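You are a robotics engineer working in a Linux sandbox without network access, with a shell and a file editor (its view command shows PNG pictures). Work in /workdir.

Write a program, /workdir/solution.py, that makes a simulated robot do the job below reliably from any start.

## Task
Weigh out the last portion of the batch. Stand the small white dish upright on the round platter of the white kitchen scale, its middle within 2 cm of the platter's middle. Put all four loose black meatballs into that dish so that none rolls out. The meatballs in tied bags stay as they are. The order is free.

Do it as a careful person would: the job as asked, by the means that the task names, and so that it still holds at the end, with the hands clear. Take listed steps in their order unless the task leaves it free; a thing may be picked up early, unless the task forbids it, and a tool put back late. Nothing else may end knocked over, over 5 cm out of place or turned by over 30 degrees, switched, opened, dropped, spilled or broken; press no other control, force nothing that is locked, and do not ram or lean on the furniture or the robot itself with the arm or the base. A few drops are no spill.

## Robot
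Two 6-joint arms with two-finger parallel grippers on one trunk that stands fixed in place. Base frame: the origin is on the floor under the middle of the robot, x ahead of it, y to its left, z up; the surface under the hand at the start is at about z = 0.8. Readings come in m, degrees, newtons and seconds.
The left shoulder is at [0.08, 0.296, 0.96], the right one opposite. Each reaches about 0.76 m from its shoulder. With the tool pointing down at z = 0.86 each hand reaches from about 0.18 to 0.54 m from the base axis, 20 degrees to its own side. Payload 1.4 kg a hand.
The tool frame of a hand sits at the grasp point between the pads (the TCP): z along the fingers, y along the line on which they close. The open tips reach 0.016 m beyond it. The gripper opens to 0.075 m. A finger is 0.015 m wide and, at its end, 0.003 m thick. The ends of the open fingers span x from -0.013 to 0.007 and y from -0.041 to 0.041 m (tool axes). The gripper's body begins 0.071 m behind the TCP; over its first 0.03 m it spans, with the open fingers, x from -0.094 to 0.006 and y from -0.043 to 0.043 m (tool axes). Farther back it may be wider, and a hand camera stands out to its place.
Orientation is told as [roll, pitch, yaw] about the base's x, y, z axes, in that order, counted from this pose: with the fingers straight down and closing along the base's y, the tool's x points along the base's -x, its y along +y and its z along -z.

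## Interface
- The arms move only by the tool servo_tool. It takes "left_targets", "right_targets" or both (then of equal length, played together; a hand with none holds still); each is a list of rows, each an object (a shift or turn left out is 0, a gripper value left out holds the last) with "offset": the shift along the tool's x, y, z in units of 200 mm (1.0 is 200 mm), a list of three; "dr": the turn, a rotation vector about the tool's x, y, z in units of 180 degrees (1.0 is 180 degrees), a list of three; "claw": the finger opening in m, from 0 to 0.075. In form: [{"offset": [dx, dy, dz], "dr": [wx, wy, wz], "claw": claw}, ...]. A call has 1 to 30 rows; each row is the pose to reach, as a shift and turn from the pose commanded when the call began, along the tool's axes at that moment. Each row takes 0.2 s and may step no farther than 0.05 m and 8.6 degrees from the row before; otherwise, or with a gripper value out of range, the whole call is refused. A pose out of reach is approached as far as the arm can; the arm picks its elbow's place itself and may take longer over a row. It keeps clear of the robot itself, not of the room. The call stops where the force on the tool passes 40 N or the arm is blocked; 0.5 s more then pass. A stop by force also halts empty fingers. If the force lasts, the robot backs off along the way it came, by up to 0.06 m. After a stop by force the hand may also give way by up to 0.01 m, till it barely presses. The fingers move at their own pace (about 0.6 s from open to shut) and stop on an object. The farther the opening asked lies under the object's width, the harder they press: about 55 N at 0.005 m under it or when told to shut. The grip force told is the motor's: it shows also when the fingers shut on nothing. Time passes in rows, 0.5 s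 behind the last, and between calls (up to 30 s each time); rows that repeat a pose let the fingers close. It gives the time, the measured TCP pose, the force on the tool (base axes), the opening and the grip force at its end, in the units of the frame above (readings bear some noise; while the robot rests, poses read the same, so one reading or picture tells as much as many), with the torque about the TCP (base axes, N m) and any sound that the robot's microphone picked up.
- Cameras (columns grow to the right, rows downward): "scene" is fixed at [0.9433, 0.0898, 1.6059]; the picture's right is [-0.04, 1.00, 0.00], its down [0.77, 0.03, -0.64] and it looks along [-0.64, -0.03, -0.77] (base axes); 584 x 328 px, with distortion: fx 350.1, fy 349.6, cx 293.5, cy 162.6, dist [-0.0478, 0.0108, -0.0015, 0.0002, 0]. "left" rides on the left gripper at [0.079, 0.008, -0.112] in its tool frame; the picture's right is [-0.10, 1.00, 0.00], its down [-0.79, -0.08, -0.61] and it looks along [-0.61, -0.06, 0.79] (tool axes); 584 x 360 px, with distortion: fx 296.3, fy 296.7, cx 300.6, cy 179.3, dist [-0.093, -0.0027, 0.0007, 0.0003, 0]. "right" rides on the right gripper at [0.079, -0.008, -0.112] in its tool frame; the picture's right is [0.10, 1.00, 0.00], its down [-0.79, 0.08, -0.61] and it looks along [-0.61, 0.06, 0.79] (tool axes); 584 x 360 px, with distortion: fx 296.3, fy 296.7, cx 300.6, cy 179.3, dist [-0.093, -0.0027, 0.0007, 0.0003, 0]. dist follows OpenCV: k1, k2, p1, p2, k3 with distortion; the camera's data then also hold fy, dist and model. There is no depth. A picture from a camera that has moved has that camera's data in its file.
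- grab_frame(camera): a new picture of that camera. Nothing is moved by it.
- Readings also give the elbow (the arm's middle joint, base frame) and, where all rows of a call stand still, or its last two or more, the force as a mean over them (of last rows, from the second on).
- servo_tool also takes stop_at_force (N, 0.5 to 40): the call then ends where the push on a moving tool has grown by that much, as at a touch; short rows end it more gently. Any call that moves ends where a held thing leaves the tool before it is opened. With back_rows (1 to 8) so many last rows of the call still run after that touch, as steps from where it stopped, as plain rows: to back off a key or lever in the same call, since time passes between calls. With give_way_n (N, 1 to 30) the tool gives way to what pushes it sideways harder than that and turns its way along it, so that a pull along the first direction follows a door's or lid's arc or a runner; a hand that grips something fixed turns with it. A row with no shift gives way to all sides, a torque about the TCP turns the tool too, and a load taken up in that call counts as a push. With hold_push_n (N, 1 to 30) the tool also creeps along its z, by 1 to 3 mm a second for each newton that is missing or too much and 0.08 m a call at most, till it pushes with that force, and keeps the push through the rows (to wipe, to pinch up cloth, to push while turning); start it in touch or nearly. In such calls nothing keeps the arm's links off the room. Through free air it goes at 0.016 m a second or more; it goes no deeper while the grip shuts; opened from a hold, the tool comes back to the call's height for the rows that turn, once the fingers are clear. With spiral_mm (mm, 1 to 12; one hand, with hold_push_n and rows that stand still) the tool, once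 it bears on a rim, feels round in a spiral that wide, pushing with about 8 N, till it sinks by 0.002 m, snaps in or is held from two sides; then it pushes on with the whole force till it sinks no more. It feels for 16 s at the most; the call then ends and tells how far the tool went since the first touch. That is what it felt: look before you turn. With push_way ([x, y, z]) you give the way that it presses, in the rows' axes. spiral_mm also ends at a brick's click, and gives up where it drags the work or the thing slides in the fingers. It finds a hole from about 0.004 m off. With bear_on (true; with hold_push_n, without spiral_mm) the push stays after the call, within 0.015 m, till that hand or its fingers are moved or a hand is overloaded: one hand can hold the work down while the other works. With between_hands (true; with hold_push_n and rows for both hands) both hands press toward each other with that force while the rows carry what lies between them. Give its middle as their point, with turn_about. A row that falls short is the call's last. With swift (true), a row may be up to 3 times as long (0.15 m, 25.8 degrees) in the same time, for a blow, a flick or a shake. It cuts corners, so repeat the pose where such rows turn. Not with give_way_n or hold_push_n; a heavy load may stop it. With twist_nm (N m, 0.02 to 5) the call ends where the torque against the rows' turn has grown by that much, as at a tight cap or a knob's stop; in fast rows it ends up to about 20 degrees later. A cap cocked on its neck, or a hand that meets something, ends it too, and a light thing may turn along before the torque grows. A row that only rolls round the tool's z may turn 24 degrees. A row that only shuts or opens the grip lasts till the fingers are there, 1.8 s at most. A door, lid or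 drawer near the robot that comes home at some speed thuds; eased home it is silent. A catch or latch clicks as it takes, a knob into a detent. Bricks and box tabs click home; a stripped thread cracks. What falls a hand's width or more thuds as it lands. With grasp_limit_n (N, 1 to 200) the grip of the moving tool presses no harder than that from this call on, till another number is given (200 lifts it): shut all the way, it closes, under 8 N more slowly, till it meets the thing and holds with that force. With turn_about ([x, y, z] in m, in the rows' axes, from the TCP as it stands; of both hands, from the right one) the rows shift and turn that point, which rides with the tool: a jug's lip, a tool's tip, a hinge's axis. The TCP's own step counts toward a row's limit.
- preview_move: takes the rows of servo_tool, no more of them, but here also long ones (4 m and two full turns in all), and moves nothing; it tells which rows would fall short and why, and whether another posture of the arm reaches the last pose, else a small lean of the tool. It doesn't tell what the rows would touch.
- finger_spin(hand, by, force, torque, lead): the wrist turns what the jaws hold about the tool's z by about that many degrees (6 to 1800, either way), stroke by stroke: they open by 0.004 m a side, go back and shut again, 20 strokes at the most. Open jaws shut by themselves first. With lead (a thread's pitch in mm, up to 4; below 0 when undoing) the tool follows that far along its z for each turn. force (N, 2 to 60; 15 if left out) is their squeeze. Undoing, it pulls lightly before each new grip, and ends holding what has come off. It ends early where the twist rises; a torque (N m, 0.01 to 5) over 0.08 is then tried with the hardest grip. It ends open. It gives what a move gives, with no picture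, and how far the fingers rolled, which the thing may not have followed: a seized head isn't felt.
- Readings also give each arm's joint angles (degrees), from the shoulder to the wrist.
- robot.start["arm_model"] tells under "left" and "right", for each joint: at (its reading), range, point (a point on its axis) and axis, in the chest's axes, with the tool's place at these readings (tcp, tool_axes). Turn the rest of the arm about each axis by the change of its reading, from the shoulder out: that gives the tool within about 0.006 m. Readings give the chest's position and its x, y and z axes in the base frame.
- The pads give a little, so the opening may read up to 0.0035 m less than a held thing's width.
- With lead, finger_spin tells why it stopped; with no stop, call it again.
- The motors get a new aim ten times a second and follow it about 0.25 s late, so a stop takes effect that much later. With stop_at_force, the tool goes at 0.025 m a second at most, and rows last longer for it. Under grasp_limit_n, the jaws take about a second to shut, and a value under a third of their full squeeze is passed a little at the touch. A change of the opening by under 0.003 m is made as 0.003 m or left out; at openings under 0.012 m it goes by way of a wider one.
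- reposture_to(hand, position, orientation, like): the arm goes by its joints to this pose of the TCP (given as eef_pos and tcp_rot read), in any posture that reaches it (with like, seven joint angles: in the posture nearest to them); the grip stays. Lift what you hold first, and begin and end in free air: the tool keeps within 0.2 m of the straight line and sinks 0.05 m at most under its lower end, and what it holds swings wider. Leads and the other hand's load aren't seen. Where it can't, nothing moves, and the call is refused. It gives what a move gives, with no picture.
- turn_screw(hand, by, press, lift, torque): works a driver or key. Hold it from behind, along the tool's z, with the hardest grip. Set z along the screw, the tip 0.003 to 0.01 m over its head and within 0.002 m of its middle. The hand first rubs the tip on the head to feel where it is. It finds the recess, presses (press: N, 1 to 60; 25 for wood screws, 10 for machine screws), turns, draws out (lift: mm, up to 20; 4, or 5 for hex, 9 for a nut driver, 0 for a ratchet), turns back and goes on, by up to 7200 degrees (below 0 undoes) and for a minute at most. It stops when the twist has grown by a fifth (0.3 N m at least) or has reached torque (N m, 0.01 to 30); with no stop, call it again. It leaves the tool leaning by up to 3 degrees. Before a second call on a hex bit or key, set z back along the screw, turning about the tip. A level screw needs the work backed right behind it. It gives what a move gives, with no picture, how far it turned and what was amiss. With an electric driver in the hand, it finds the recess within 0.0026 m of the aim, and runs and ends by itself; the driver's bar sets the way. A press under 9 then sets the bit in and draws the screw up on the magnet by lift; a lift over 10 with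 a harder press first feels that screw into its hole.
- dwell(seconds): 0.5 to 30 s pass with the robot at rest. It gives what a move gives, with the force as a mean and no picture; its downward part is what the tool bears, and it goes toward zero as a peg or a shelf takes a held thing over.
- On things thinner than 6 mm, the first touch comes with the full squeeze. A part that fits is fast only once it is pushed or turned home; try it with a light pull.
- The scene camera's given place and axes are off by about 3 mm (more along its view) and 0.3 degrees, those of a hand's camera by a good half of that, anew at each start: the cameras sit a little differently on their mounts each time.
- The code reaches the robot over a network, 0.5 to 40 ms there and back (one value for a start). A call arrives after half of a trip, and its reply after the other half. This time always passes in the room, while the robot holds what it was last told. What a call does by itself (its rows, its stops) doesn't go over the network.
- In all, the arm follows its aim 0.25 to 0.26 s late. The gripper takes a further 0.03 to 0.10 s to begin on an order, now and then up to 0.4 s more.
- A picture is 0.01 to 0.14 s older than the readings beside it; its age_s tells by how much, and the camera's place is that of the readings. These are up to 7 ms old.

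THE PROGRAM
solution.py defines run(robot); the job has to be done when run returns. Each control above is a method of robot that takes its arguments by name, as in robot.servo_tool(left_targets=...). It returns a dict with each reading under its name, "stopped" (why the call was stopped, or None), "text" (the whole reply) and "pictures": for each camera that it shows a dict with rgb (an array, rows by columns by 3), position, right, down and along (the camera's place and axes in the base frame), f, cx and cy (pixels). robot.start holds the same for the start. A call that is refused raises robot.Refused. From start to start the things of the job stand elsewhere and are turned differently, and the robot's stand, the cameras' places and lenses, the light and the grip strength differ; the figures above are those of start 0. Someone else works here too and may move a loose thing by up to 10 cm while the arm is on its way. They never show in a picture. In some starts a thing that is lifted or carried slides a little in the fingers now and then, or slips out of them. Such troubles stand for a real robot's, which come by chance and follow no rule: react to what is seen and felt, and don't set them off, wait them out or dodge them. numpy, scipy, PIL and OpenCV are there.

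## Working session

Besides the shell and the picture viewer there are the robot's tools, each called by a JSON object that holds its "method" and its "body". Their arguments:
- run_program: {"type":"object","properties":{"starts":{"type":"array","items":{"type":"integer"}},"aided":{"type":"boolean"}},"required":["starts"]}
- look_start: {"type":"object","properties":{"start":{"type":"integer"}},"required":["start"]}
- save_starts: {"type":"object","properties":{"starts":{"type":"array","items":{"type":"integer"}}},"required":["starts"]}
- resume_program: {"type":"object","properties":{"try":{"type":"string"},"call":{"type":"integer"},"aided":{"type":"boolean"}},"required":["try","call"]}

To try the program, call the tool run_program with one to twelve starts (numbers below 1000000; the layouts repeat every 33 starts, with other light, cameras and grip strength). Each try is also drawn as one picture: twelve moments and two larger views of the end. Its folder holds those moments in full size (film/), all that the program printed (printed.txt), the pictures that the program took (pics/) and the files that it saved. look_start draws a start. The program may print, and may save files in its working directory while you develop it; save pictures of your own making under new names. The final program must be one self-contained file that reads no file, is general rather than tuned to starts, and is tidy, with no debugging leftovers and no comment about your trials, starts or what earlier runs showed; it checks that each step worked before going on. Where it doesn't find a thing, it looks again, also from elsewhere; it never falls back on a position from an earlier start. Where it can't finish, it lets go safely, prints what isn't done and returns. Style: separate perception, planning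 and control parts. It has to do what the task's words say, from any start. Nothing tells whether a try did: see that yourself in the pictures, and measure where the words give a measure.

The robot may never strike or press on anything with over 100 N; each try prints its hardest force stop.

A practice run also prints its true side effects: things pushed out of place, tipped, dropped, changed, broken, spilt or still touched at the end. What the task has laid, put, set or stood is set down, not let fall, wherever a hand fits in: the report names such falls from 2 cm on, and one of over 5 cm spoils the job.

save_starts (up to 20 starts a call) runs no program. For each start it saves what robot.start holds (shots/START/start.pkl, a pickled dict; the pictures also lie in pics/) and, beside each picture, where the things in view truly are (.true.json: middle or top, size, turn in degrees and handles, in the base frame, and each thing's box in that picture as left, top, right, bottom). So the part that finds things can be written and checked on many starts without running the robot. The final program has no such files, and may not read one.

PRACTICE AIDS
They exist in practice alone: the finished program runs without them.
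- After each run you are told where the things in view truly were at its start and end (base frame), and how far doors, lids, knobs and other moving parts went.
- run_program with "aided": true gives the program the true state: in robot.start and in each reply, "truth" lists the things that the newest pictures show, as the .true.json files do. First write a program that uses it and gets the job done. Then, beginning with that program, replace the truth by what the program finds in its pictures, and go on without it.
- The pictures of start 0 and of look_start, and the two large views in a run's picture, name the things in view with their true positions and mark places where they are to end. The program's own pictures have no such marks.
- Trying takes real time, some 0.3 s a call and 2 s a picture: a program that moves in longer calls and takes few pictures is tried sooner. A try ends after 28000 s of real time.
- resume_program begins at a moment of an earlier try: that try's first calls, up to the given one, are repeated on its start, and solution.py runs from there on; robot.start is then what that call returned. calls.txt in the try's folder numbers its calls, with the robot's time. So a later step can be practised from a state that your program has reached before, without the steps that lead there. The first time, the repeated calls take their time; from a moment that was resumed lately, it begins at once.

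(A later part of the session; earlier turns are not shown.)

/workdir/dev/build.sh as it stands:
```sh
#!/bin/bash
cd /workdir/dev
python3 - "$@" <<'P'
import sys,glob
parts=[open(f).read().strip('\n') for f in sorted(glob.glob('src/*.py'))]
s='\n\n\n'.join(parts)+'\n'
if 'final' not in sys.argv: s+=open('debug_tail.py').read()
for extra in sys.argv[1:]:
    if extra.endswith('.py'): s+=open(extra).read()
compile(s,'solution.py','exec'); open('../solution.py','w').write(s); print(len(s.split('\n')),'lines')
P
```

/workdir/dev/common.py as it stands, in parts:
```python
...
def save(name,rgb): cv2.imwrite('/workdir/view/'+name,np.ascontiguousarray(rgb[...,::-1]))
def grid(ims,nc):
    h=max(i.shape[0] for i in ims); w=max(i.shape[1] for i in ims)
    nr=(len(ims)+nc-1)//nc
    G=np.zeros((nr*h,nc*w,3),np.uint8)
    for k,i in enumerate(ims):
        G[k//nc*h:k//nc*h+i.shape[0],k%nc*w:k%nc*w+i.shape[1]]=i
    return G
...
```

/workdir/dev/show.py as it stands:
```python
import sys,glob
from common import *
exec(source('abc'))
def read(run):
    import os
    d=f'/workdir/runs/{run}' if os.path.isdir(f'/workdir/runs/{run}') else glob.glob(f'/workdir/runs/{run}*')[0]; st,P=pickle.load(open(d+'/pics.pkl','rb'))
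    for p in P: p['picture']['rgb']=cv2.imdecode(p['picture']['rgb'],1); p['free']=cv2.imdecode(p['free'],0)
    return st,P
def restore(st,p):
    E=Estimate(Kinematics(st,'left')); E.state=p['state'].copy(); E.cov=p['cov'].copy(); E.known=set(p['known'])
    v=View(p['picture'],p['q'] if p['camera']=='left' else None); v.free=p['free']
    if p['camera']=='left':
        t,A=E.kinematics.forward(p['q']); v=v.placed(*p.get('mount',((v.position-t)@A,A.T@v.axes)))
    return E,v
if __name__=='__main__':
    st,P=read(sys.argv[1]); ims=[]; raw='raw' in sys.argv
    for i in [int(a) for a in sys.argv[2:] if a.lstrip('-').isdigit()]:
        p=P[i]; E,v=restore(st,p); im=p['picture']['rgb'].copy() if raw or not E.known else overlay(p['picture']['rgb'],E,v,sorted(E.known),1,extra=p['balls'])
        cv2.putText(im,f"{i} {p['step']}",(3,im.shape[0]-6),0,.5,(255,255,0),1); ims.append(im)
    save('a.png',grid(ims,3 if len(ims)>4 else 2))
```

```bash
cd /workdir/dev; python3 - <<'P'
from common import *
ims=[cv2.imread(f'/workdir/runs/121_start4010/pics/{n}.png')[...,::-1] for n in ('188_left','191_left','201_left','204_left','184_scene','197_scene')]
save('a.png',grid(ims,2))
P
```

```text
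(no output)
```

View /workdir/view/a.png

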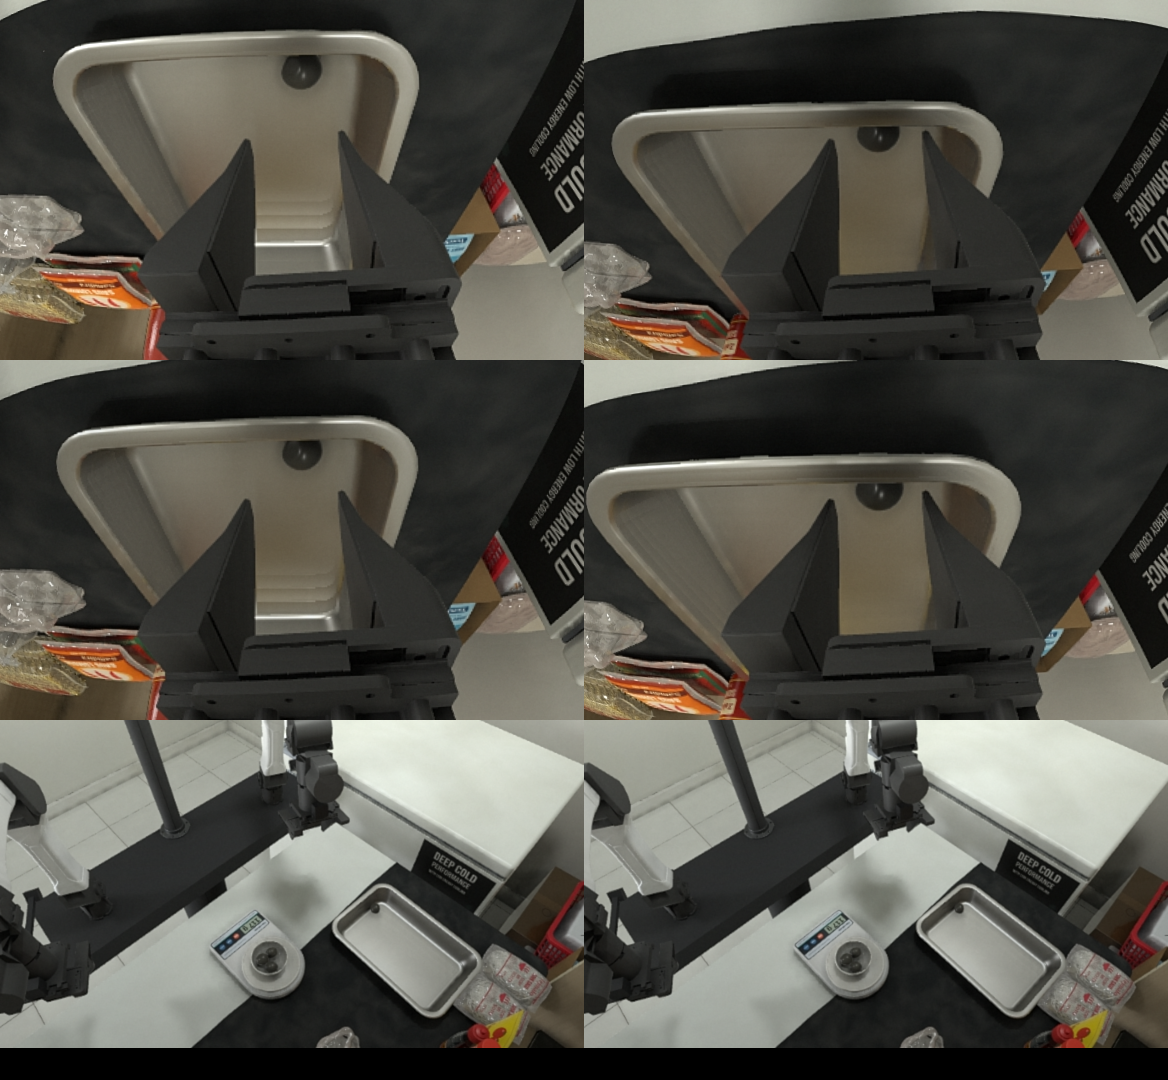

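```bash
cd /workdir/dev; ./build.sh
```

```text
1662 lines
```

{"method": "run_program", "body": {"starts": [4010], "aided": true}}

```text
start 4010: the program ran to its end; ended at 322 s after 248 calls; force stops 0; side effects: none; picture: runs/122_start4010/film.png
truly, at the start (base frame, m): dip dish middle [0.39, 0.253, 0.815], turned -49.0 degrees; scale platter middle [0.465, -0.08, 0.834], turned -90.0 degrees; black meatball middle [0.546, 0.17, 0.814], turned -14.0 degrees; black meatball middle [0.575, 0.115, 0.814], turned -173.0 degrees; black meatball middle [0.539, 0.229, 0.814], turned 145.0 degrees; black meatball middle [0.588, 0.226, 0.815], turned -56.0 degrees; light key middle [0.349, -0.136, 0.828], slid to -0.0 (shut 0.0, open 0.001); tare key middle [0.349, -0.114, 0.828], slid to -0.0 (shut 0.0, open 0.001); power key middle [0.349, -0.092, 0.828], slid to -0.0 (shut 0.0, open 0.001); kitchen scale middle [0.43, -0.08, 0.816], turned -90.0 degrees; tied meatball bag middle [0.662, -0.267, 0.839], turned -90.0 degrees; zip bag of flour middle [0.543, -0.53, 0.828], turned -76.0 degrees; zip bag of flour middle [0.551, -0.536, 0.82], turned -83.0 degrees; zip bag of flour middle [0.559, -0.542, 0.812], turned -93.0 degrees; pack of plastic bags middle [0.669, -0.413, 0.811], turned -92.0 degrees; zip bag of flour middle [0.567, -0.546, 0.804], turned -86.0 degrees
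truly, at the end (base frame, m): dip dish middle [0.466, -0.087, 0.853], turned -151.0 degrees; scale platter middle [0.465, -0.08, 0.834], turned -90.0 degrees; black meatball middle [0.476, -0.073, 0.859], turned 59.0 degrees; black meatball middle [0.475, -0.104, 0.859], turned -110.0 degrees; black meatball middle [0.451, -0.071, 0.86], turned 109.0 degrees; black meatball middle [0.451, -0.103, 0.86], turned -53.0 degrees; power key middle [0.349, -0.092, 0.828], slid to -0.0 (shut 0.0, open 0.001); kitchen scale middle [0.43, -0.08, 0.816], turned -90.0 degrees; tare key middle [0.349, -0.114, 0.828], slid to -0.0 (shut 0.0, open 0.001); light key middle [0.349, -0.136, 0.828], slid to -0.0 (shut 0.0, open 0.001); zip bag of flour middle [0.543, -0.53, 0.828], turned -76.0 degrees; zip bag of flour middle [0.551, -0.536, 0.82], turned -83.0 degrees; zip bag of flour middle [0.559, -0.542, 0.812], turned -93.0 degrees; zip bag of flour middle [0.567, -0.546, 0.804], turned -86.0 degrees; steel tray middle [0.659, 0.18, 0.824], turned -93.0 degrees; pack of plastic bags middle [0.669, -0.413, 0.811], turned -92.0 degrees
truly, parts that move: light key slides from 0 (shut) to 1 (open) mm: -0 at the start, -0 to -0 on the way, -0 at the end; tare key slides from 0 (shut) to 1 (open) mm: -0 at the start, -0 to -0 on the way, -0 at the end; power key slides from 0 (shut) to 1 (open) mm: -0 at the start, -0 to -0 on the way, -0 at the end
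Setback: something is in the way of the fingers at the ball.
Done: the dish stands on the platter with all the meatballs in it.
```

```bash
cd /workdir; cp dev/solution_final_121.py solution.py; grep -n -B22 -A22 "SETBACK" runs/122_start4010/dbg.txt | cut -c1-220
```

```text
40-  33.9 == survey call 25
41-  37.2   move left [ 350.   174.3 1018.8] miss [ 1.9 -0.5  0.5] F [3.1, -1.5, 2.1] open 0.0199 sq 0.2 sag [-0.1  0.3 -0.3  0.8 -0.3 -0.1]
42-  38.3   claw 0.075 -> 0.0748 grip 0.1
43-  38.3 LOOK #6 scene arm [ 0.   0.4 -0. ] 0.0deg d[-0.0, -3.2, -0.0] d0.86 s0.76 t0.79 
44-  38.3 LOOK #7 left arm [ 0.2 -1.8  2.4] 0.7deg d[0.4, 0.5, -0.1] f0.54 / d0.96 s0.83 t0.80 
45-  38.3   balls tray [[586, 229, 815], [544, 173, 815], [573, 117, 814], [537, 231, 814]]
46-  38.3   balls tray [[546, 173, 814], [588, 229, 814], [540, 231, 814], [574, 117, 814]]
47-  38.3   in dish []
48-  38.3 == take_ball call 29
49-  38.3   plan take_ball at [572.6 116.9 814.5] off [-1.3  6.8  6.1] tilt 36 lean 0 open 44 room 5.8 q [ 13.  67.  41.  61.  57. -62.]
50-  42.5   claw 0.044 -> 0.0437 grip 0.1
51-  45.2   move left [570.3 166.  879.3] miss [ 3.1 -0.2  0.9] F [5.9, -0.3, 1.7] open 0.0437 sq 0.0 sag [-0.1 -1.6  3.5 -1.7 -0.3 -0.1]
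52-  45.2 LOOK #8 left arm [ 7.7 -4.1 11.1] 2.2deg d[-1.0, 0.4, 0.1] b[0.4, 0.1, 0.0] b0.87 d0.40 s0.66 t0.35 / b0.84 d0.87 s0.82 t0.59 
53-  45.2   plan take_ball at [573.  117.1 814.5] off [-1.3  6.8  6.1] tilt 36 lean 0 open 44 room 5.9 q [ 12.  67.  43.  61.  57. -61.]
54-  48.3   move left [555.3 170.7 861.2] miss [-4.3  0.4 -6.7] F [1.3, -0.4, -3.7] open 0.0437 sq 0.2 sag [-0.1  0.5 -2.2  1.6 -0.3 -0.3]
55-  50.4   move left [564.1 145.8 835.3] miss [-0.   0.3  3.7] F [-3.3, 1.7, 0.5] open 0.0437 sq 0.0 sag [ 0.1  0.2 -0.4  0.1  0.2  0.2]
56-  50.4 LOOK #9 left arm [ 0.3 -0.1  0. ] 0.1deg  b0.43 s0.42 t0.18 / b0.47 s0.19 t0.29 / b0.39 s0.42 / b0.53 s0.36 / s0.43 / s0.41 MISSED {'tray', 'scale', 'ball'}
57-  50.4 LOOK #10 scene arm [ 0.2 -0.1  0.1] 0.0deg d[0.5, -1.1, -0.0] b[-0.0, -0.9, -0.4] b0.88 d0.86 s0.76 t0.76 
58-  53.2   move left [566.8 132.9 815.9] miss [0.7 1.1 3.6] F [-3.5, 0.9, 1.6] open 0.0437 sq 0.0 sag [ 0.2  0.4 -0.3 -0.   0.3  0.2]
59-  54.3   move left [570.1 129.4 815.4] miss [ 3.   2.6 10.5] F [-3.8, 1.8, 3.5] open 0.0437 sq 0.1 sag [ 0.5  1.2  0.2 -0.6  0.3  0.1]
60-  55.6   move left [572.1 127.3 814. ] miss [5.  0.6 9.4] F [1.4, 1.8, 3.1] open 0.0437 sq 0.0 sag [ 0.5  1.6  0.6 -0.4 -0.2 -0.1]
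61-  55.6   LANDED [4.9 0.6 9.8] ang 2.3 F [1.4, 1.8, 3.1]
62:  55.6 SETBACK something is in the way of the fingers at the ball < move_ball take_ball reach_for
63-  55.6 == recover call 39
64-  58.4   move left [573.2 128.7 884.5] miss [0.3 1.6 1. ] F [2.5, -1.0, -0.9] open 0.0437 sq 0.1 sag [ 0.1 -0.2  0.6 -0.5 -0.1 -0.1]
65-  58.4 == survey call 40
66-  61.1   move left [ 348.5  167.  1009.2] miss [-0.4 -0.6  0.7] F [3.8, -0.5, 0.9] open 0.0437 sq 0.1 sag [-0.   0.3 -0.2  0.2  0.1 -0.1]
67-  62.0   claw 0.075 -> 0.0748 grip 0.0
68-  62.0 LOOK #11 scene arm [ 0.2 -0.   0.1] 0.0deg d[0.2, -0.0, 0.0] d0.86 s0.76 t0.79 
69-  62.0 LOOK #12 left arm [-8.4  3.  -9.6] 2.5deg d[-0.0, 0.8, -0.0] f0.59 / d0.54 s0.38 t0.37 / d0.89 s0.80 t0.77 
70-  62.0   balls tray [[572, 116, 815], [586, 228, 814], [544, 173, 814], [537, 231, 814]]
71-  62.0   balls tray [[545, 173, 814], [587, 229, 814], [540, 231, 814], [573, 117, 815]]
72-  62.0   in dish []
73-  62.0 == take_ball call 44
74-  62.0   plan take_ball at [572.4 116.3 814.5] off [-1.3  6.8  6.1] tilt 36 lean 0 open 44 room 5.6 q [ 13.  66.  42.  60.  56. -62.]
75-  66.3   claw 0.044 -> 0.0437 grip 0.0
76-  69.1   move left [572.3 166.3 877.3] miss [ 5.6 -0.8  1.1] F [3.5, -0.3, 3.7] open 0.0437 sq 0.1 sag [-0.1 -1.2  2.6 -0.5 -0.4 -0. ]
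77-  69.1 LOOK #13 left arm [ 1.  -0.9  2.5] 1.1deg d[-0.4, -0.1, 0.1] b[-0.9, 0.9, -0.0] b0.81 d0.75 s0.88 t0.50 / b0.84 s0.87 t0.55 
78-  69.1   plan take_ball at [571.5 117.2 814.5] off [-1.3  6.8  6.1] tilt 36 lean 0 open 44 room 5.8 q [ 13.  67.  41.  61.  57. -62.]
79-  72.2   move left [560.1 170.  868.5] miss [-4.6  1.2 -5.4] F [0.7, -0.4, -1.3] open 0.0437 sq 0.0 sag [ 0.  -0.5 -0.1  0.1 -0.2 -0.3]
80-  74.3   move left [569.1 144.2 841.4] miss [-0.2  0.3  3.7] F [1.1, 0.6, 1.5] open 0.0437 sq 0.0 sag [ 0.1 -0.7  1.6 -1.2  0.3  0.3]
81-  74.3 LOOK #14 left arm [-4.6 -1.9 -8.8] 1.6deg b[0.1, -0.1, 0.2] b0.57 s0.51 t0.28 / b0.91 s0.28 t0.42 / b0.53 t0.32 / b0.94 t0.62 MISSED {'scale'}
82-  76.5   move left [577.  133.4 829.3] miss [0.5 0.8 1.6] F [5.6, 0.3, 1.8] open 0.0437 sq 0.1 sag [ 0.2 -0.3  0.7 -0.5  0.1  0.3]
83-  77.6   move left [575.3 128.5 817.6] miss [-2.1  0.9 -2.7] F [-7.9, 1.4, 0.2] open 0.0437 sq 0.1 sag [ 0.3  0.2 -1.1  0.3  0.4  0.4]
84-  78.5   move left [577.7 126.  820.4] miss [ 0.3 -1.6  0. ] F [4.9, 0.1, 0.5] open 0.0437 sq 0.0 sag [ 0.1  0.2 -0.8  0.4  0.3  0.2]
```

```bash
cd /workdir; md5sum solution.py dev/solution_final_121.py; grep -n "LOOK.*left\|plan take_ball\|LANDED\|SETBACK\|== " runs/122_start4010/dbg.txt | cut -c1-230
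```

```text
f24443cb5357672d295683245a46e2a5  solution.py
f24443cb5357672d295683245a46e2a5  dev/solution_final_121.py
2:   2.8 == survey call 1
5:   4.7 LOOK #1 left arm [-4.3 -2.9  4. ] 4.2deg  f0.90 / s0.87 t0.87 
9:   4.7 == take_dish call 4
13:  10.4 LOOK #2 left arm [-0.2 -0.6 -1. ] 0.5deg d[-0.7, -0.4, 0.1] d0.97 s0.88 
17:  13.5 LOOK #3 left arm [-0.   0.7  0.3] 0.1deg d[0.0, 0.5, 0.1] d0.90 
20:  16.1   LANDED [1.1 0.3 0.5] ang 0.1 F [-0.4, 0.2, 0.7]
24:  20.3 LOOK #4 left arm [-0.9  0.7  0.1] 0.2deg d[1.0, -2.4, -1.0] d0.98 
26:  20.3 == stand_dish call 16
29:  25.2 LOOK #5 left arm [-1.2  0.2 -2.9] 0.6deg d[-1.6, 1.2, -2.9] d0.79 s0.78 
37:  31.2   LANDED [ 2.2 -3.1  2.4] ang 1.5 F [7.0, -8.8, 0.6]
40:  33.9 == survey call 25
44:  38.3 LOOK #7 left arm [ 0.2 -1.8  2.4] 0.7deg d[0.4, 0.5, -0.1] f0.54 / d0.96 s0.83 t0.80 
48:  38.3 == take_ball call 29
49:  38.3   plan take_ball at [572.6 116.9 814.5] off [-1.3  6.8  6.1] tilt 36 lean 0 open 44 room 5.8 q [ 13.  67.  41.  61.  57. -62.]
52:  45.2 LOOK #8 left arm [ 7.7 -4.1 11.1] 2.2deg d[-1.0, 0.4, 0.1] b[0.4, 0.1, 0.0] b0.87 d0.40 s0.66 t0.35 / b0.84 d0.87 s0.82 t0.59 
53:  45.2   plan take_ball at [573.  117.1 814.5] off [-1.3  6.8  6.1] tilt 36 lean 0 open 44 room 5.9 q [ 12.  67.  43.  61.  57. -61.]
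56:  50.4 LOOK #9 left arm [ 0.3 -0.1  0. ] 0.1deg  b0.43 s0.42 t0.18 / b0.47 s0.19 t0.29 / b0.39 s0.42 / b0.53 s0.36 / s0.43 / s0.41 MISSED {'tray', 'scale', 'ball'}
61:  55.6   LANDED [4.9 0.6 9.8] ang 2.3 F [1.4, 1.8, 3.1]
62:  55.6 SETBACK something is in the way of the fingers at the ball < move_ball take_ball reach_for
63:  55.6 == recover call 39
65:  58.4 == survey call 40
69:  62.0 LOOK #12 left arm [-8.4  3.  -9.6] 2.5deg d[-0.0, 0.8, -0.0] f0.59 / d0.54 s0.38 t0.37 / d0.89 s0.80 t0.77 
73:  62.0 == take_ball call 44
74:  62.0   plan take_ball at [572.4 116.3 814.5] off [-1.3  6.8  6.1] tilt 36 lean 0 open 44 room 5.6 q [ 13.  66.  42.  60.  56. -62.]
77:  69.1 LOOK #13 left arm [ 1.  -0.9  2.5] 1.1deg d[-0.4, -0.1, 0.1] b[-0.9, 0.9, -0.0] b0.81 d0.75 s0.88 t0.50 / b0.84 s0.87 t0.55 
78:  69.1   plan take_ball at [571.5 117.2 814.5] off [-1.3  6.8  6.1] tilt 36 lean 0 open 44 room 5.8 q [ 13.  67.  41.  61.  57. -62.]
81:  74.3 LOOK #14 left arm [-4.6 -1.9 -8.8] 1.6deg b[0.1, -0.1, 0.2] b0.57 s0.51 t0.28 / b0.91 s0.28 t0.42 / b0.53 t0.32 / b0.94 t0.62 MISSED {'scale'}
85:  78.5   LANDED [ 0.2 -1.6 -0. ] ang 2.6 F [4.9, 0.1, 0.5]
98:  91.0 == serve_ball call 64
102: 101.5 LOOK #15 left arm [3.4 3.6 1.3] 1.6deg d[0.4, -0.0, 0.0] d0.92 t0.65 
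104: 103.8 LOOK #16 left arm [1.3 0.9 0.9] 0.2deg d[0.4, 0.5, 0.0] d0.91 
107: 106.0   LANDED [-0.5  0.2 -0.6] ang 1.3 F [4.4, -1.8, 1.2]
112: 111.0 == survey call 74
116: 114.9 LOOK #18 left arm [ 0.9 -1.   3.6] 0.3deg  f0.85 / s0.84 t0.87 
120: 114.9 == take_ball call 78
121: 114.9   plan take_ball at [544.3 172.7 814.5] off [-3.7  0.9  8.4] tilt 12 lean 0 open 44 room 7.9 q [14. 65. 41. 66. 89.  0.]
124: 119.0 LOOK #19 left arm [ 0.5 -2.5  0.8] 0.5deg b[-1.2, 0.4, -0.0] b0.94 t0.80 
125: 119.0   plan take_ball at [543.1 173.1 814.5] off [-3.7  0.9  8.4] tilt 12 lean 0 open 44 room 7.9 q [14. 65. 42. 66. 89.  0.]
128: 122.1 LOOK #20 left arm [-3.3  2.3 -3.8] 0.3deg b[0.1, 0.1, 0.0] b0.96 t0.86 
131: 124.7   LANDED [-1.5  0.1  1.4] ang 0.5 F [-7.3, 1.5, -2.3]
171: 163.2 == serve_ball call 124
175: 168.1 LOOK #21 left arm [ 1.2 -0.6 -0.2] 0.6deg d[0.3, -1.3, 0.0] d0.79 
177: 170.4 LOOK #22 left arm [-1.1 -0.9  0.9] 0.2deg d[0.3, 0.7, 0.0] d0.89 
180: 172.8   LANDED [-0.9  0.4 -1.9] ang 0.8 F [1.5, -0.6, 2.0]
183: 176.0 == survey call 132
187: 180.4 LOOK #24 left arm [ 3.  -0.8  3.7] 0.6deg d[1.4, -2.7, 0.2] f0.32 / d0.83 s0.89 t0.80 
191: 180.4 == take_ball call 136
192: 180.4   plan take_ball at [586.7 228.  814.5] off [-5.1 -0.2  7.7] tilt 21 lean 0 open 44 room 6.9 q [ 8. 62. 48. 54. 93. 10.]
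195: 185.0 LOOK #25 left arm [-0.7 -0.7 -2.2] 0.4deg b[-0.7, 0.5, -0.0] b1.00 t0.71 
196: 185.0   plan take_ball at [586.  228.5 814.5] off [-4.7 -0.2  7.9] tilt 18 lean 0 open 44 room 7.2 q [ 8. 67. 36. 63. 92. 10.]
199: 188.2 LOOK #26 left arm [-1.3  0.  -1. ] 0.4deg b[-0.2, -0.0, -0.0] b1.00 t0.71 
202: 190.8   LANDED [ 1.6 -1.1 -0.4] ang 0.3 F [-3.7, 0.1, -0.3]
235: 222.7 == serve_ball call 175
239: 230.9 LOOK #27 left arm [ 2.5  2.6 -0. ] 0.2deg d[0.0, 0.9, -0.0] d0.90 s0.79 
241: 233.2 LOOK #28 left arm [-0.7 -0.2  0.3] 0.2deg d[0.5, 0.2, 0.0] d0.85 s0.78 
244: 235.6   LANDED [-1.   0.8 -1.2] ang 0.3 F [0.7, 0.8, 1.8]
247: 238.8 == survey call 183
251: 243.0 LOOK #30 left arm [ 0.  -1.1  2.2] 0.7deg d[1.4, -2.4, 0.1] f0.31 / d0.95 s0.88 t0.81 
255: 243.0 == take_ball call 187
256: 243.0   plan take_ball at [537.8 230.8 814.5] off [-3.8 -0.1  8.4] tilt 12 lean 0 open 44 room 6.4 q [ 8. 58. 53. 61. 91. 10.]
259: 247.3 LOOK #31 left arm [ 0.1 -0.5 -2. ] 0.5deg b[-0.7, 0.7, -0.0] b1.00 t0.78 
260: 247.3   plan take_ball at [537.  231.5 814.5] off [-3.8  0.5  8.4] tilt 12 lean 0 open 44 room 5.8 q [ 8. 58. 55. 60. 89. -0.]
263: 251.1 LOOK #32 left arm [ 1.3 -0.2  0.9] 0.1deg b[-0.2, 0.0, -0.0] b1.00 t0.77 
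266: 253.7   LANDED [-0.5 -0.5 -0.2] ang 0.5 F [-0.4, 0.4, 1.3]
300: 287.1 == serve_ball call 227
304: 294.6 LOOK #33 left arm [-1.4  1.8 -0.8] 0.2deg d[-0.7, -0.2, 0.0] d0.93 s0.79 
306: 296.8 LOOK #34 left arm [-2.3 -0.9  0.2] 0.6deg d[-0.5, 1.0, 0.0] d0.98 s0.83 
309: 299.4   LANDED [-0.1  1.  -1.3] ang 0.6 F [-2.8, 1.8, 0.0]
312: 302.6 == survey call 235
316: 306.5 LOOK #36 left arm [2.4 0.1 0.8] 0.5deg  f0.93 / s0.85 t0.89 
320: 306.5 == inspect call 239
322: 311.0 LOOK #37 left arm [ 0.3  2.1 -1.5] 0.9deg d[-0.7, -0.0, 0.0] f0.68 / d0.95 s0.76 
324: 314.5 LOOK #38 left arm [ 0.2 -0.9  0.9] 0.4deg d[0.3, -0.9, 0.0] f0.59 / d0.98 
326: 317.9 LOOK #39 left arm [ 0.1  0.1 -0.3] 0.4deg d[0.7, 0.8, 0.0] f0.48 / d0.98 t0.74 
329: 317.9 == survey call 245
332: 321.6 LOOK #41 left arm [-0.2 -1.4  2.1] 0.6deg d[1.1, -1.9, 0.1] f0.40 / d0.93 s0.88 t0.76 
```

```bash
cd /workdir/dev/src; sed -n 1,250p b_perception.py
```

```text
# ==================================================================== perception

# Edge points of a thing in its own frame. Seen from the camera along a tangent, the right side is
# the darker one where the sign is 1, the lighter one where it is -1, and either where it is 0.
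Outline = namedtuple('Outline', 'points tangents signs')


def join(*outlines):
    return Outline(*(np.concatenate(part) for part in zip(*outlines)))


def ring(count):
    angles = (np.arange(count) + 0.5) * 2 * np.pi / count
    return np.stack([np.cos(angles), np.sin(angles), np.zeros(count)], -1)


def circle_outline(radius, z, sign, count):
    return Outline(radius * ring(count) + z * UP, np.cross(UP, ring(count)), np.full(count, sign))


def line_outline(start, end, sign, count):
    tangent = unit(np.subtract(end, start))
    return Outline(np.linspace(start, end, count), np.tile(tangent, (count, 1)), np.full(count, sign))


def box_outline(box, z, sign, spacing):
    a, b, radius = box[0] - box[2], box[1] - box[2], box[2]
    corners = circle_outline(radius, z, sign, 4 * round(np.pi * radius / 2 / spacing))
    corners.points[:, :2] += np.sign(corners.points[:, :2]) * [a, b]
    sides = [line_outline((s * a, s * box[1], z), (-s * a, s * box[1], z), sign, round(2 * a / spacing))
             for s in (-1, 1)]
    ends = [line_outline((s * box[0], -s * b, z), (s * box[0], s * b, z), sign, round(2 * b / spacing))
            for s in (-1, 1)]
    return join(corners, *sides, *ends)


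def key_strip_outline(z=0.0286):
    return join(line_outline((-0.129, -0.07, z), (-0.129, 0.066, z), 1, 36),
                line_outline((-0.1025, -0.07, z), (-0.1025, 0.066, z), -1, 36),
                line_outline((-0.124, 0.003, z), (-0.107, 0.003, z), 1, 8),
                line_outline((-0.124, 0.064, z), (-0.107, 0.064, z), -1, 6),
                line_outline((-0.124, -0.0735, z), (-0.107, -0.0735, z), -1, 8))


def fingertip_outline():
    """The edges of the open fingers as the hand's camera sees them, in the tool frame."""
    corners = np.array([(0.0065, 0.044, -0.012), (0.0065, 0.04, 0.0145), (0.004, 0.0378, 0.0155),
                        (-0.0065, 0.0375, 0.014), (-0.026, 0.0375, -0.012)])
    return join(*(line_outline(a * (1, side, 1), b * (1, side, 1), -side, count)
                  for side in (1, -1) for a, b, count in zip(corners[:-1], corners[1:], (12, 3, 8, 8))))


OUTLINES = {
    'tray': join(box_outline(TRAY_BOX, 0.046, 1, 0.011), box_outline(TRAY_BOX, 0.046, 0, 0.016),
                 box_outline(TRAY_OPENING, TRAY_HEIGHT, -1, 0.011)),
    'scale': join(circle_outline(PLATTER_RADIUS, PLATTER_HEIGHT, 1, 50), key_strip_outline()),
    'dish': circle_outline(DISH_RADIUS - DISH_WALL / 2, DISH_HEIGHT, 0, 60),
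    'ball': circle_outline(BALL_RADIUS, 0.0, 0, 32),
    'fingers': fingertip_outline(),
}
ROUGHNESS = {'tray': 0.0005, 'scale': 0.0005, 'dish': 0.001, 'ball': 0.0012, 'fingers': 0.0002}
SHADOW_DEPTH = 0.27
RIMS = {'tray': (TRAY_OPENING, 0.013, TRAY_HEIGHT), 'dish': ((DISH_RADIUS - DISH_WALL,) * 3, DISH_WALL, DISH_HEIGHT)}


class View:
    """One picture with its camera. A hand's picture has the arm's joint readings and is placed in the tool frame."""

    def __init__(self, picture, joints=None):
        self.joints = joints
        self.position = np.array(picture['position'], float)
        self.axes = Rotation.from_matrix(np.array([picture[k] for k in ('right', 'down', 'along')]).T).as_matrix()
        self.focal = np.array([picture['f'], picture.get('fy', picture['f'])])
        self.centre = np.array([picture['cx'], picture['cy']])
        self.dist = np.array(picture.get('dist', np.zeros(5)), float)
        self.light = np.log(picture['rgb'].astype(np.float32).mean(2) + 15)
        self.free = np.zeros(self.light.shape, np.uint8)
        self.free[2:-2, 2:-2] = 1

    def placed(self, position, axes):
        view = copy.copy(self)
        view.position, view.axes = position, axes
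        return view

    def project(self, points):
        local = (points - self.position) @ self.axes
        depth = np.maximum(local[..., 2], 1e-4)
        x, y = local[..., 0] / depth, local[..., 1] / depth
        r2 = np.minimum(x * x + y * y, 2.5)
        k1, k2, p1, p2, k3 = self.dist
        gain = 1 + r2 * (k1 + r2 * (k2 + r2 * k3))
        return np.stack([x * gain + 2 * p1 * x * y + p2 * (r2 + 2 * x * x),
                         y * gain + p1 * (r2 + 2 * y * y) + 2 * p2 * x * y], -1) * self.focal + self.centre

    def scale(self, points):
        """Pixels per metre at these points."""
        return self.focal[0] / np.linalg.norm(points - self.position, axis=-1)

    def facing(self, points):
        """Axes at these points whose z points at the camera."""
        z = unit(self.position - points)
        x = unit(np.cross(z, self.axes[:, 1]))
        return np.stack([x, np.cross(z, x), z], -1)

    def sees(self, points):
        """Whether points fall within the picture and clear of the robot."""
        return sample(self.free, self.project(points), cv2.INTER_NEAREST) > 0

    def cover(self, points, margin):
        """Leave out the part of the picture that a convex body takes up."""
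        points = points[(points - self.position) @ self.axes[:, 2] > 0.01]
        if len(points):
            hull = cv2.convexHull(np.clip(self.project(points), -4000, 4000).round().astype(np.int32))
            cv2.fillConvexPoly(self.free, hull, 0)
            cv2.polylines(self.free, [hull], True, 0, 2 * margin)

    def gradient(self, blur):
        smooth = cv2.GaussianBlur(self.light, (0, 0), blur)
        return np.dstack([cv2.Sobel(smooth, -1, 1, 0), cv2.Sobel(smooth, -1, 0, 1)]) * (blur / 8)

    def flat_slopes(self, grid, faint):
        """Slopes of brightness over a level grid, as complex numbers whose size saturates above faint."""
        flat = cv2.GaussianBlur(sample(self.light, self.project(grid)), (0, 0), 0.8)
        slope = (cv2.Sobel(flat, -1, 0, 1) + 1j * cv2.Sobel(flat, -1, 1, 0)) / 8 * self.sees(grid)
        return (slope / (np.abs(slope) + faint)).astype(np.complex64)


def sample(image, pixels, interpolation=cv2.INTER_LINEAR):
    flat = np.clip(pixels, -9999, 9999).astype(np.float32).reshape(-1, 2)
    padded = np.resize(flat, (len(flat) // 1024 + 1, 1024, 2))
    values = cv2.remap(image, padded, None, interpolation)
    return values.reshape(-1, *image.shape[2:])[:len(flat)].reshape(pixels.shape[:-1] + image.shape[2:])


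GRID_STEP = 0.002


def ground_grid(z, area=WORK_AREA):
    x, y = np.meshgrid(np.arange(*area[0], GRID_STEP), np.arange(*area[1], GRID_STEP), indexing='ij')
    return np.stack([x, y, np.full_like(x, z)], -1)


def best_place(grid, scores, foot, yaw=0.0):
    x, y, _ = grid[np.unravel_index(scores.argmax(), scores.shape)]
    return scores.max(), standing(x, y, foot, yaw)


def search_outline(view, name, yaws):
    """The score and the pose of the best fit of an outline anywhere on the table."""
    points, tangents, signs = OUTLINES[name]
    grid = ground_grid(TABLE)
    size = [cv2.getOptimalDFTSize(n + int(np.linalg.norm(points, axis=1).max() / GRID_STEP)) for n in grid.shape[:2]]
    layers = []
    for z, signed in set(zip(points[:, 2], signs != 0)):
        slopes = view.flat_slopes(grid + z * UP, 0.04)
        field = slopes if signed else slopes ** 2 / (np.abs(slopes) + 1e-6)
        layers.append(((points[:, 2] == z) & ((signs != 0) == signed), fft.fft2(field, size)))
    found = []
    for yaw in yaws:
        rot = turn_about(2, yaw).T
        cells = np.round(points @ rot / GRID_STEP).astype(int)[:, :2]
        lefts = tangents @ rot @ [1j, -1, 0]
        weights = np.where(signs == 0, lefts ** 2, signs * lefts) / len(signs)
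        total = 0
        for members, spectrum in layers:
            kernel = np.zeros(size, np.complex64)
            np.add.at(kernel, tuple(cells[members].T), weights[members])
            total = total + spectrum * np.conj(fft.fft2(kernel))
        found.append(best_place(grid, fft.ifft2(total).real[:grid.shape[0], :grid.shape[1]], TABLE, yaw))
    return max(found, key=lambda pair: pair[0])


def search_dish(view, foot, allowed):
    """The score and the pose of the ring of the dish's size whose weaker half is clearest."""
    grid = ground_grid(foot + DISH_HEIGHT)
    slopes = view.flat_slopes(grid, 0.004)
    votes = []
    for x, y, _ in ring(24):
        across = slopes * np.complex64(x - 1j * y)
        radial = np.abs(across.real) - np.abs(across.imag)
        radii = (DISH_RADIUS + np.array([-0.004, -0.002, 0, 0.002])) / GRID_STEP
        votes.append(np.max([np.roll(radial, (-round(r * x), -round(r * y)), (0, 1)) for r in radii], 0))
    return best_place(grid, np.sort(votes, 0)[:12].mean(0) * allowed, foot)


def edge_strength(slope, signs):
    return np.where(signs == 0, np.abs(slope), -slope * signs)


def nearest_edges(gradient, pixels, normals, signs, reach):
    """How far along its normal the strongest edge within reach lies from each pixel, and how clear it is."""
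    offsets = reach[:, None] * np.linspace(-1, 1, 33)
    slopes = sample(gradient, pixels[:, None] + offsets[..., None] * normals[:, None], cv2.INTER_CUBIC)
    strength = edge_strength((slopes * normals[:, None]).sum(-1), signs[:, None])
    best = strength.argmax(1)
    clear = np.tanh(np.maximum(strength.max(1) - 0.005, 0) / 0.02) * (best % 32 > 0)
    return offsets[np.arange(len(best)), best], clear


def align_edges(view, pixels, normals, signs, motions):
    """The mix of the possible motions of these pixels that lays them best on edges, by random search."""
    random = np.random.default_rng(0)
    _, sizes, ways = np.linalg.svd(np.einsum('nik,ni->nk', motions, normals), full_matrices=False)
    ways = ways[sizes > np.sqrt(len(pixels)) * 0.6]
    motions = (motions @ ways.T).reshape(len(pixels) * 2, len(ways))
    mean, spread = np.zeros(len(ways)), np.eye(len(ways))
    for _ in range(14 if len(ways) else 0):
        mixes = random.multivariate_normal(mean, spread, 1200)
        moves = (mixes @ motions.T).reshape(len(mixes), -1, 2)
        blur = np.clip(0.4 * (moves * normals).sum(-1).std(0).mean(), 1.0, 6.0)
        slopes = sample(view.gradient(blur) * view.free[..., None], pixels + moves)
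        strength = np.tanh(edge_strength((slopes * normals).sum(-1), signs) / 0.1) * np.where(signs == 0, 0.7, 1)
        best = mixes[np.argsort((mixes ** 2).sum(1) * 0.7 - strength.sum(1))[:60]]
        mean, spread = best.mean(0), np.atleast_2d(np.cov(best.T)) * 1.3
    return mean @ ways


def spread_of(shift, turned):
    return np.concatenate([np.broadcast_to(shift, 3), np.broadcast_to(turned, 3)])


class Estimate:
    """A Kalman filter over the errors of the arm and the cameras, and over the poses of the things."""

    ERRORS = {'joints': np.array([0.7, 1.0, 0.8, 3.5, 1.8, 1.8]), 'arm': spread_of(0.004, 0.4),
              'mount': spread_of((0.0015, 0.0015, 0.002), 0.2), 'scene': spread_of((0.003, 0.003, 0.006), 0.3)}
    DRIFT = {'arm': spread_of(0.0016, 0.4), 'scene': spread_of(0.0002, 0.0),
             'dish': spread_of((0.0015, 0.0015, 0.0), 0.0)}
    FRESH = {'tray': spread_of((0.008, 0.008, 0.0005), (0.1, 0.1, 2.5)),
             'scale': spread_of((0.008, 0.008, 0.0005), (0.1, 0.1, 2.5)),
             'dish': spread_of((0.005, 0.005, 0.0007), (0.5, 0.5, 0.0)),
             'ball': spread_of((0.005, 0.005, 0.001), 0.0)}
    IN_HAND = spread_of(0.005, (8.0, 8.0, 0.0))
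    LEANING = spread_of((0.008, 0.008, 0.004), (11.0, 11.0, 0.0))
    JOLT = spread_of(0.006, 2.0)
    ROWS = {name: i for i, name in enumerate([*ERRORS, *FRESH])}

    def __init__(self, kinematics):
        self.kinematics = kinematics
        self.state = np.zeros((len(self.ROWS), 6))
        self.cov = np.diag(np.concatenate([*self.ERRORS.values(), *self.FRESH.values()]) ** 2)
        self.known = set()

    def __getitem__(self, name):
        return self.state[self.ROWS[name]].copy()

    def place(self, name, pose, spread=None):
        """Start anew with a thing at about this pose."""
        block = slice(6 * self.ROWS[name], 6 * self.ROWS[name] + 6)
        self.state[self.ROWS[name]] = pose
```

```bash
cd /workdir; for r in $(ls runs | cut -d_ -f1 | sort -u | awk '$1>=97'); do n=$(ls -d runs/${r}_*/dbg.txt 2>/dev/null | wc -l); [ $n -gt 0 ] && echo -n "$r:$n "; done; echo; grep -h "SETBACK" runs/{097,098,099,100,101,102,103,104,105,106,118,122}_*/dbg.txt 2>/dev/null | sed 's/^ *[0-9.]* //' | cut -c1-120 | sort | uniq -c | sort -rn; echo; grep "LOOK.*left.*MISSED.*\(ball\|dish\)" runs/{09[7-9],10[0-6],118,122}_*/dbg.txt 2>/dev/null | cut -c1-230 | head -50; cat dev/t_refit.py
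```

```text
097:1 098:12 099:11 100:11 101:6 102:8 103:6 104:5 105:3 106:12 109:1 110:1 111:2 112:1 113:1 114:1 115:1 116:1 117:1 118:6 119:1 120:1 122:1 
     17 SETBACK no room or reach to take the dish < move_dish take_dish reach_for <lambda> take_dish best_of
     11 SETBACK hook < move_dish stand_dish hover _travel2
      6 SETBACK the scale, the tray or the dish is not to be seen < survey
      6 SETBACK no room or reach to take a meatball < move_ball take_ball reach_for <lambda> take_ball best_of
      6 SETBACK hook < move_ball serve_ball hover _travel2
      5 SETBACK the dish is not where it was < move_dish take_dish reach_for confirm
      4 SETBACK something is in the way of the fingers at the ball < move_ball take_ball reach_for
      3 SETBACK no room or reach to nudge a meatball < settle_balls nudge_ball nudge_ball best_of
      2 SETBACK the dish is not seen in the fingers < move_dish stand_dish measure_dish_in_hand
      2 SETBACK the ball is not where it was < move_ball take_ball reach_for confirm
      2 SETBACK hook forbids put_back < no
      1 SETBACK the meatball has not come up with the fingers < move_ball take_ball
      1 SETBACK the dish is not where it was < move_ball serve_ball confirm
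      1 SETBACK stopped in row 9 (left hand): the held thing left the tool; the commanded pose is now the measured one < move_di
      1 SETBACK stopped in row 8 (left hand): the held thing left the tool; the commanded pose is now the measured one < move_di
      1 SETBACK stopped in row 7 (left hand): the held thing left the tool; the commanded pose is now the measured one < move_di
      1 SETBACK stopped in row 5 (left hand): the held thing left the tool; the commanded pose is now the measured one < move_di

runs/098_start1/dbg.txt:  96.8 LOOK #13 left arm [2.2 0.9 0.3] 0.3deg  f0.78 / d0.42 s0.82 t0.89 / d0.47 s0.82 t0.90 / s0.81 t0.90 MISSED {'dish'}
runs/098_start2/dbg.txt:  11.5 LOOK #2 left arm [-1.   0.5 -1.2] 0.2deg  d0.07 s0.91 t0.72 / d0.07 s0.91 t0.74 / s0.91 t0.72 MISSED {'dish'}
runs/098_start6/dbg.txt: 203.2 LOOK #25 left arm [-1.6 -1.   0.9] 0.2deg  f0.65 / d0.25 s0.88 t0.87 / d0.20 s0.87 t0.87 / s0.88 t0.87 MISSED {'dish'}
runs/098_start8/dbg.txt: 326.8 LOOK #36 left arm [ 0.6  0.2 -1.1] 0.2deg d[0.4, -0.1, 0.0] b0.45 d0.93 s0.76 / b0.46 d0.95 s0.77 / d0.95 s0.77 MISSED {'ball'}
runs/098_start8/dbg.txt: 334.0 LOOK #38 left arm [-1.7 -1.1  1.2] 0.3deg d[-0.8, 0.1, -0.0] b0.23 d0.93 s0.84 / b0.27 d0.94 s0.85 / d0.93 s0.84 MISSED {'ball'}
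runs/099_start14/dbg.txt: 102.1 LOOK #13 left arm [-1.2  1.6  1.6] 0.7deg  f0.85 / d0.42 s0.81 t0.80 / d0.36 s0.78 t0.83 / s0.80 t0.84 MISSED {'dish'}
runs/100_start28/dbg.txt:  87.6 LOOK #13 left arm [-0.   0.8  1.7] 0.3deg  f0.85 / d0.44 s0.84 t0.91 / d0.52 s0.84 t0.91 / s0.84 t0.91 MISSED {'dish'}
runs/100_start30/dbg.txt:  10.3 LOOK #2 left arm [ 1.6 -0.4  0.7] 0.4deg  d0.10 t0.76 / d0.10 t0.77 / t0.74 MISSED {'dish'}
runs/100_start30/dbg.txt:  14.2 LOOK #4 left arm [-0.1 -0.5  0.3] 0.2deg  d0.19 t0.54 / d0.21 t0.58 / t0.58 / t0.59 MISSED {'dish'}
runs/101_start12/dbg.txt:  13.7 LOOK #2 left arm [-1.  -1.7 -0.6] 0.3deg  d0.10 s0.84 t0.85 / d0.09 s0.84 t0.87 / s0.82 t0.84 MISSED {'dish'}
runs/102_start14/dbg.txt:  89.0 LOOK #13 left arm [-1.1  1.   3.1] 0.6deg  f0.80 / d0.38 s0.79 t0.85 / d0.39 s0.79 t0.84 / s0.79 t0.84 MISSED {'dish'}
runs/102_start14/dbg.txt: 242.7 LOOK #25 left arm [-1.6 -1.7  2. ] 0.8deg  f0.82 / d0.43 s0.80 t0.84 / d0.42 s0.80 t0.82 / s0.80 t0.85 MISSED {'dish'}
runs/102_start3/dbg.txt:  14.6 LOOK #3 left arm [0.1 0.2 0.3] 0.3deg  d0.11 s0.88 t0.84 / d0.12 s0.88 t0.82 / s0.88 t0.84 MISSED {'dish'}
runs/102_start5/dbg.txt:   4.7 LOOK #1 left arm [ 2.8 -3.   2.7] 2.6deg  f0.68 / d0.43 s0.90 t0.80 / d0.43 s0.90 t0.80 / s0.90 t0.81 MISSED {'dish'}
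runs/103_start1/dbg.txt: 113.7 LOOK #18 left arm [ 1.7 -0.6  2.8] 0.5deg  f0.83 / d0.33 s0.82 t0.89 / d0.33 s0.82 t0.89 / s0.82 t0.89 MISSED {'dish'}
runs/103_start12/dbg.txt:  34.4 LOOK #6 left arm [ 0.1 -0.2  0.4] 0.2deg  f0.83 / d0.39 s0.83 t0.78 / d0.33 s0.83 t0.84 / s0.84 t0.82 MISSED {'dish'}
runs/103_start20/dbg.txt:  33.1 LOOK #6 left arm [ 1.2 -0.9  0.8] 0.5deg  f0.63 / d0.42 s0.84 t0.81 / d0.39 s0.81 t0.80 / s0.81 t0.82 MISSED {'dish'}
runs/103_start4/dbg.txt:  51.8 LOOK #10 left arm [ 0.1  0.8 -1.2] 0.3deg  d0.44 s0.76 / d0.46 s0.74 / s0.76 MISSED {'dish'}
runs/105_start0/dbg.txt:  25.8 LOOK #5 left arm [0. 0. 0.] 0.0deg  d0.00 s0.00 / d0.00 s0.00 / s0.00 / s0.00 MISSED {'scale', 'dish'}
runs/105_start2/dbg.txt:  10.1 LOOK #2 left arm [-1.2  0.  -1.1] 0.5deg  d0.10 s0.91 t0.73 / d0.13 s0.91 t0.73 / s0.91 t0.73 MISSED {'dish'}
runs/105_start3/dbg.txt: 142.6 LOOK #16 left arm [0. 0. 0.] 0.0deg  d0.00 s0.00 / d0.00 s0.00 / s0.00 / s0.00 MISSED {'dish', 'scale'}
runs/106_start104/dbg.txt:  54.9 LOOK #9 left arm [ 0.7  0.9 -1. ] 0.2deg b[-0.2, -0.0, 0.1] b0.84 d0.30 s0.66 t0.54 / b0.84 d0.31 s0.64 t0.53 / b0.84 s0.68 t0.53 / b0.84 s0.63 t0.53 MISSED {'dish'}
runs/118_start3003/dbg.txt:  53.3 LOOK #9 left arm [ 1.1  0.7 -0.6] 0.1deg b[-0.2, -0.1, 0.1] b0.78 d0.30 s0.59 t0.61 / b0.84 d0.32 s0.59 t0.58 / b0.78 s0.57 t0.58 / b0.84 s0.58 t0.59 MISSED {'dish'}
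runs/118_start3028/dbg.txt:  14.6 LOOK #3 left arm [-0.2 -0.1 -0.8] 0.1deg  d0.17 s0.86 t0.85 / d0.16 s0.86 t0.85 / s0.86 t0.83 MISSED {'dish'}
runs/118_start3028/dbg.txt: 260.3 LOOK #32 left arm [-0.2  0.6  0.2] 0.5deg d[-0.9, 0.2, -0.0] b0.17 t0.57 / b0.28 t0.63 / d0.63 t0.59 / t0.63 MISSED {'ball'}
runs/118_start3028/dbg.txt: 274.4 LOOK #36 left arm [ 0.2 -0.3  0. ] 0.5deg  b0.40 t0.66 / b0.27 d0.65 t0.66 / t0.66 MISSED {'ball'}
runs/122_start4010/dbg.txt:  50.4 LOOK #9 left arm [ 0.3 -0.1  0. ] 0.1deg  b0.43 s0.42 t0.18 / b0.47 s0.19 t0.29 / b0.39 s0.42 / b0.53 s0.36 / s0.43 / s0.41 MISSED {'tray', 'scale', 'ball'}
from show import *
np.set_printoptions(precision=1,suppress=True,linewidth=200)
for run in sys.argv[1:]:
  st,P=read(run); out=[]
  for i,p in enumerate(P):
    if i==0 or p['step']!='serve_ball' or p['camera']!='left': continue
    E,v=restore(st,p); E.state=P[i-1]['state'].copy(); E.cov=P[i-1]['cov'].copy()
    E.loosen('arm',E.DRIFT['arm']); E.loosen('dish',E.DRIFT['dish'])
    t,A=E.arm().forward(p['q']); E.camera(v).cover(t+(BALL_GRIP+.016*np.vstack([np.eye(3),-np.eye(3)]))@A.T,4)
    F,f=E.fitted(v,sorted(E.known-{'ball'}))
    G=copy.deepcopy(E); G.state[G.ROWS['dish'],:2]+=[.02,.01]; _,g=G.fitted(v,sorted(E.known-{'ball'}))
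    out.append('%d %.2f (moved %.2f)'%(i,f.get('dish',-1),g.get('dish',-1)))
  print(run,out)
```

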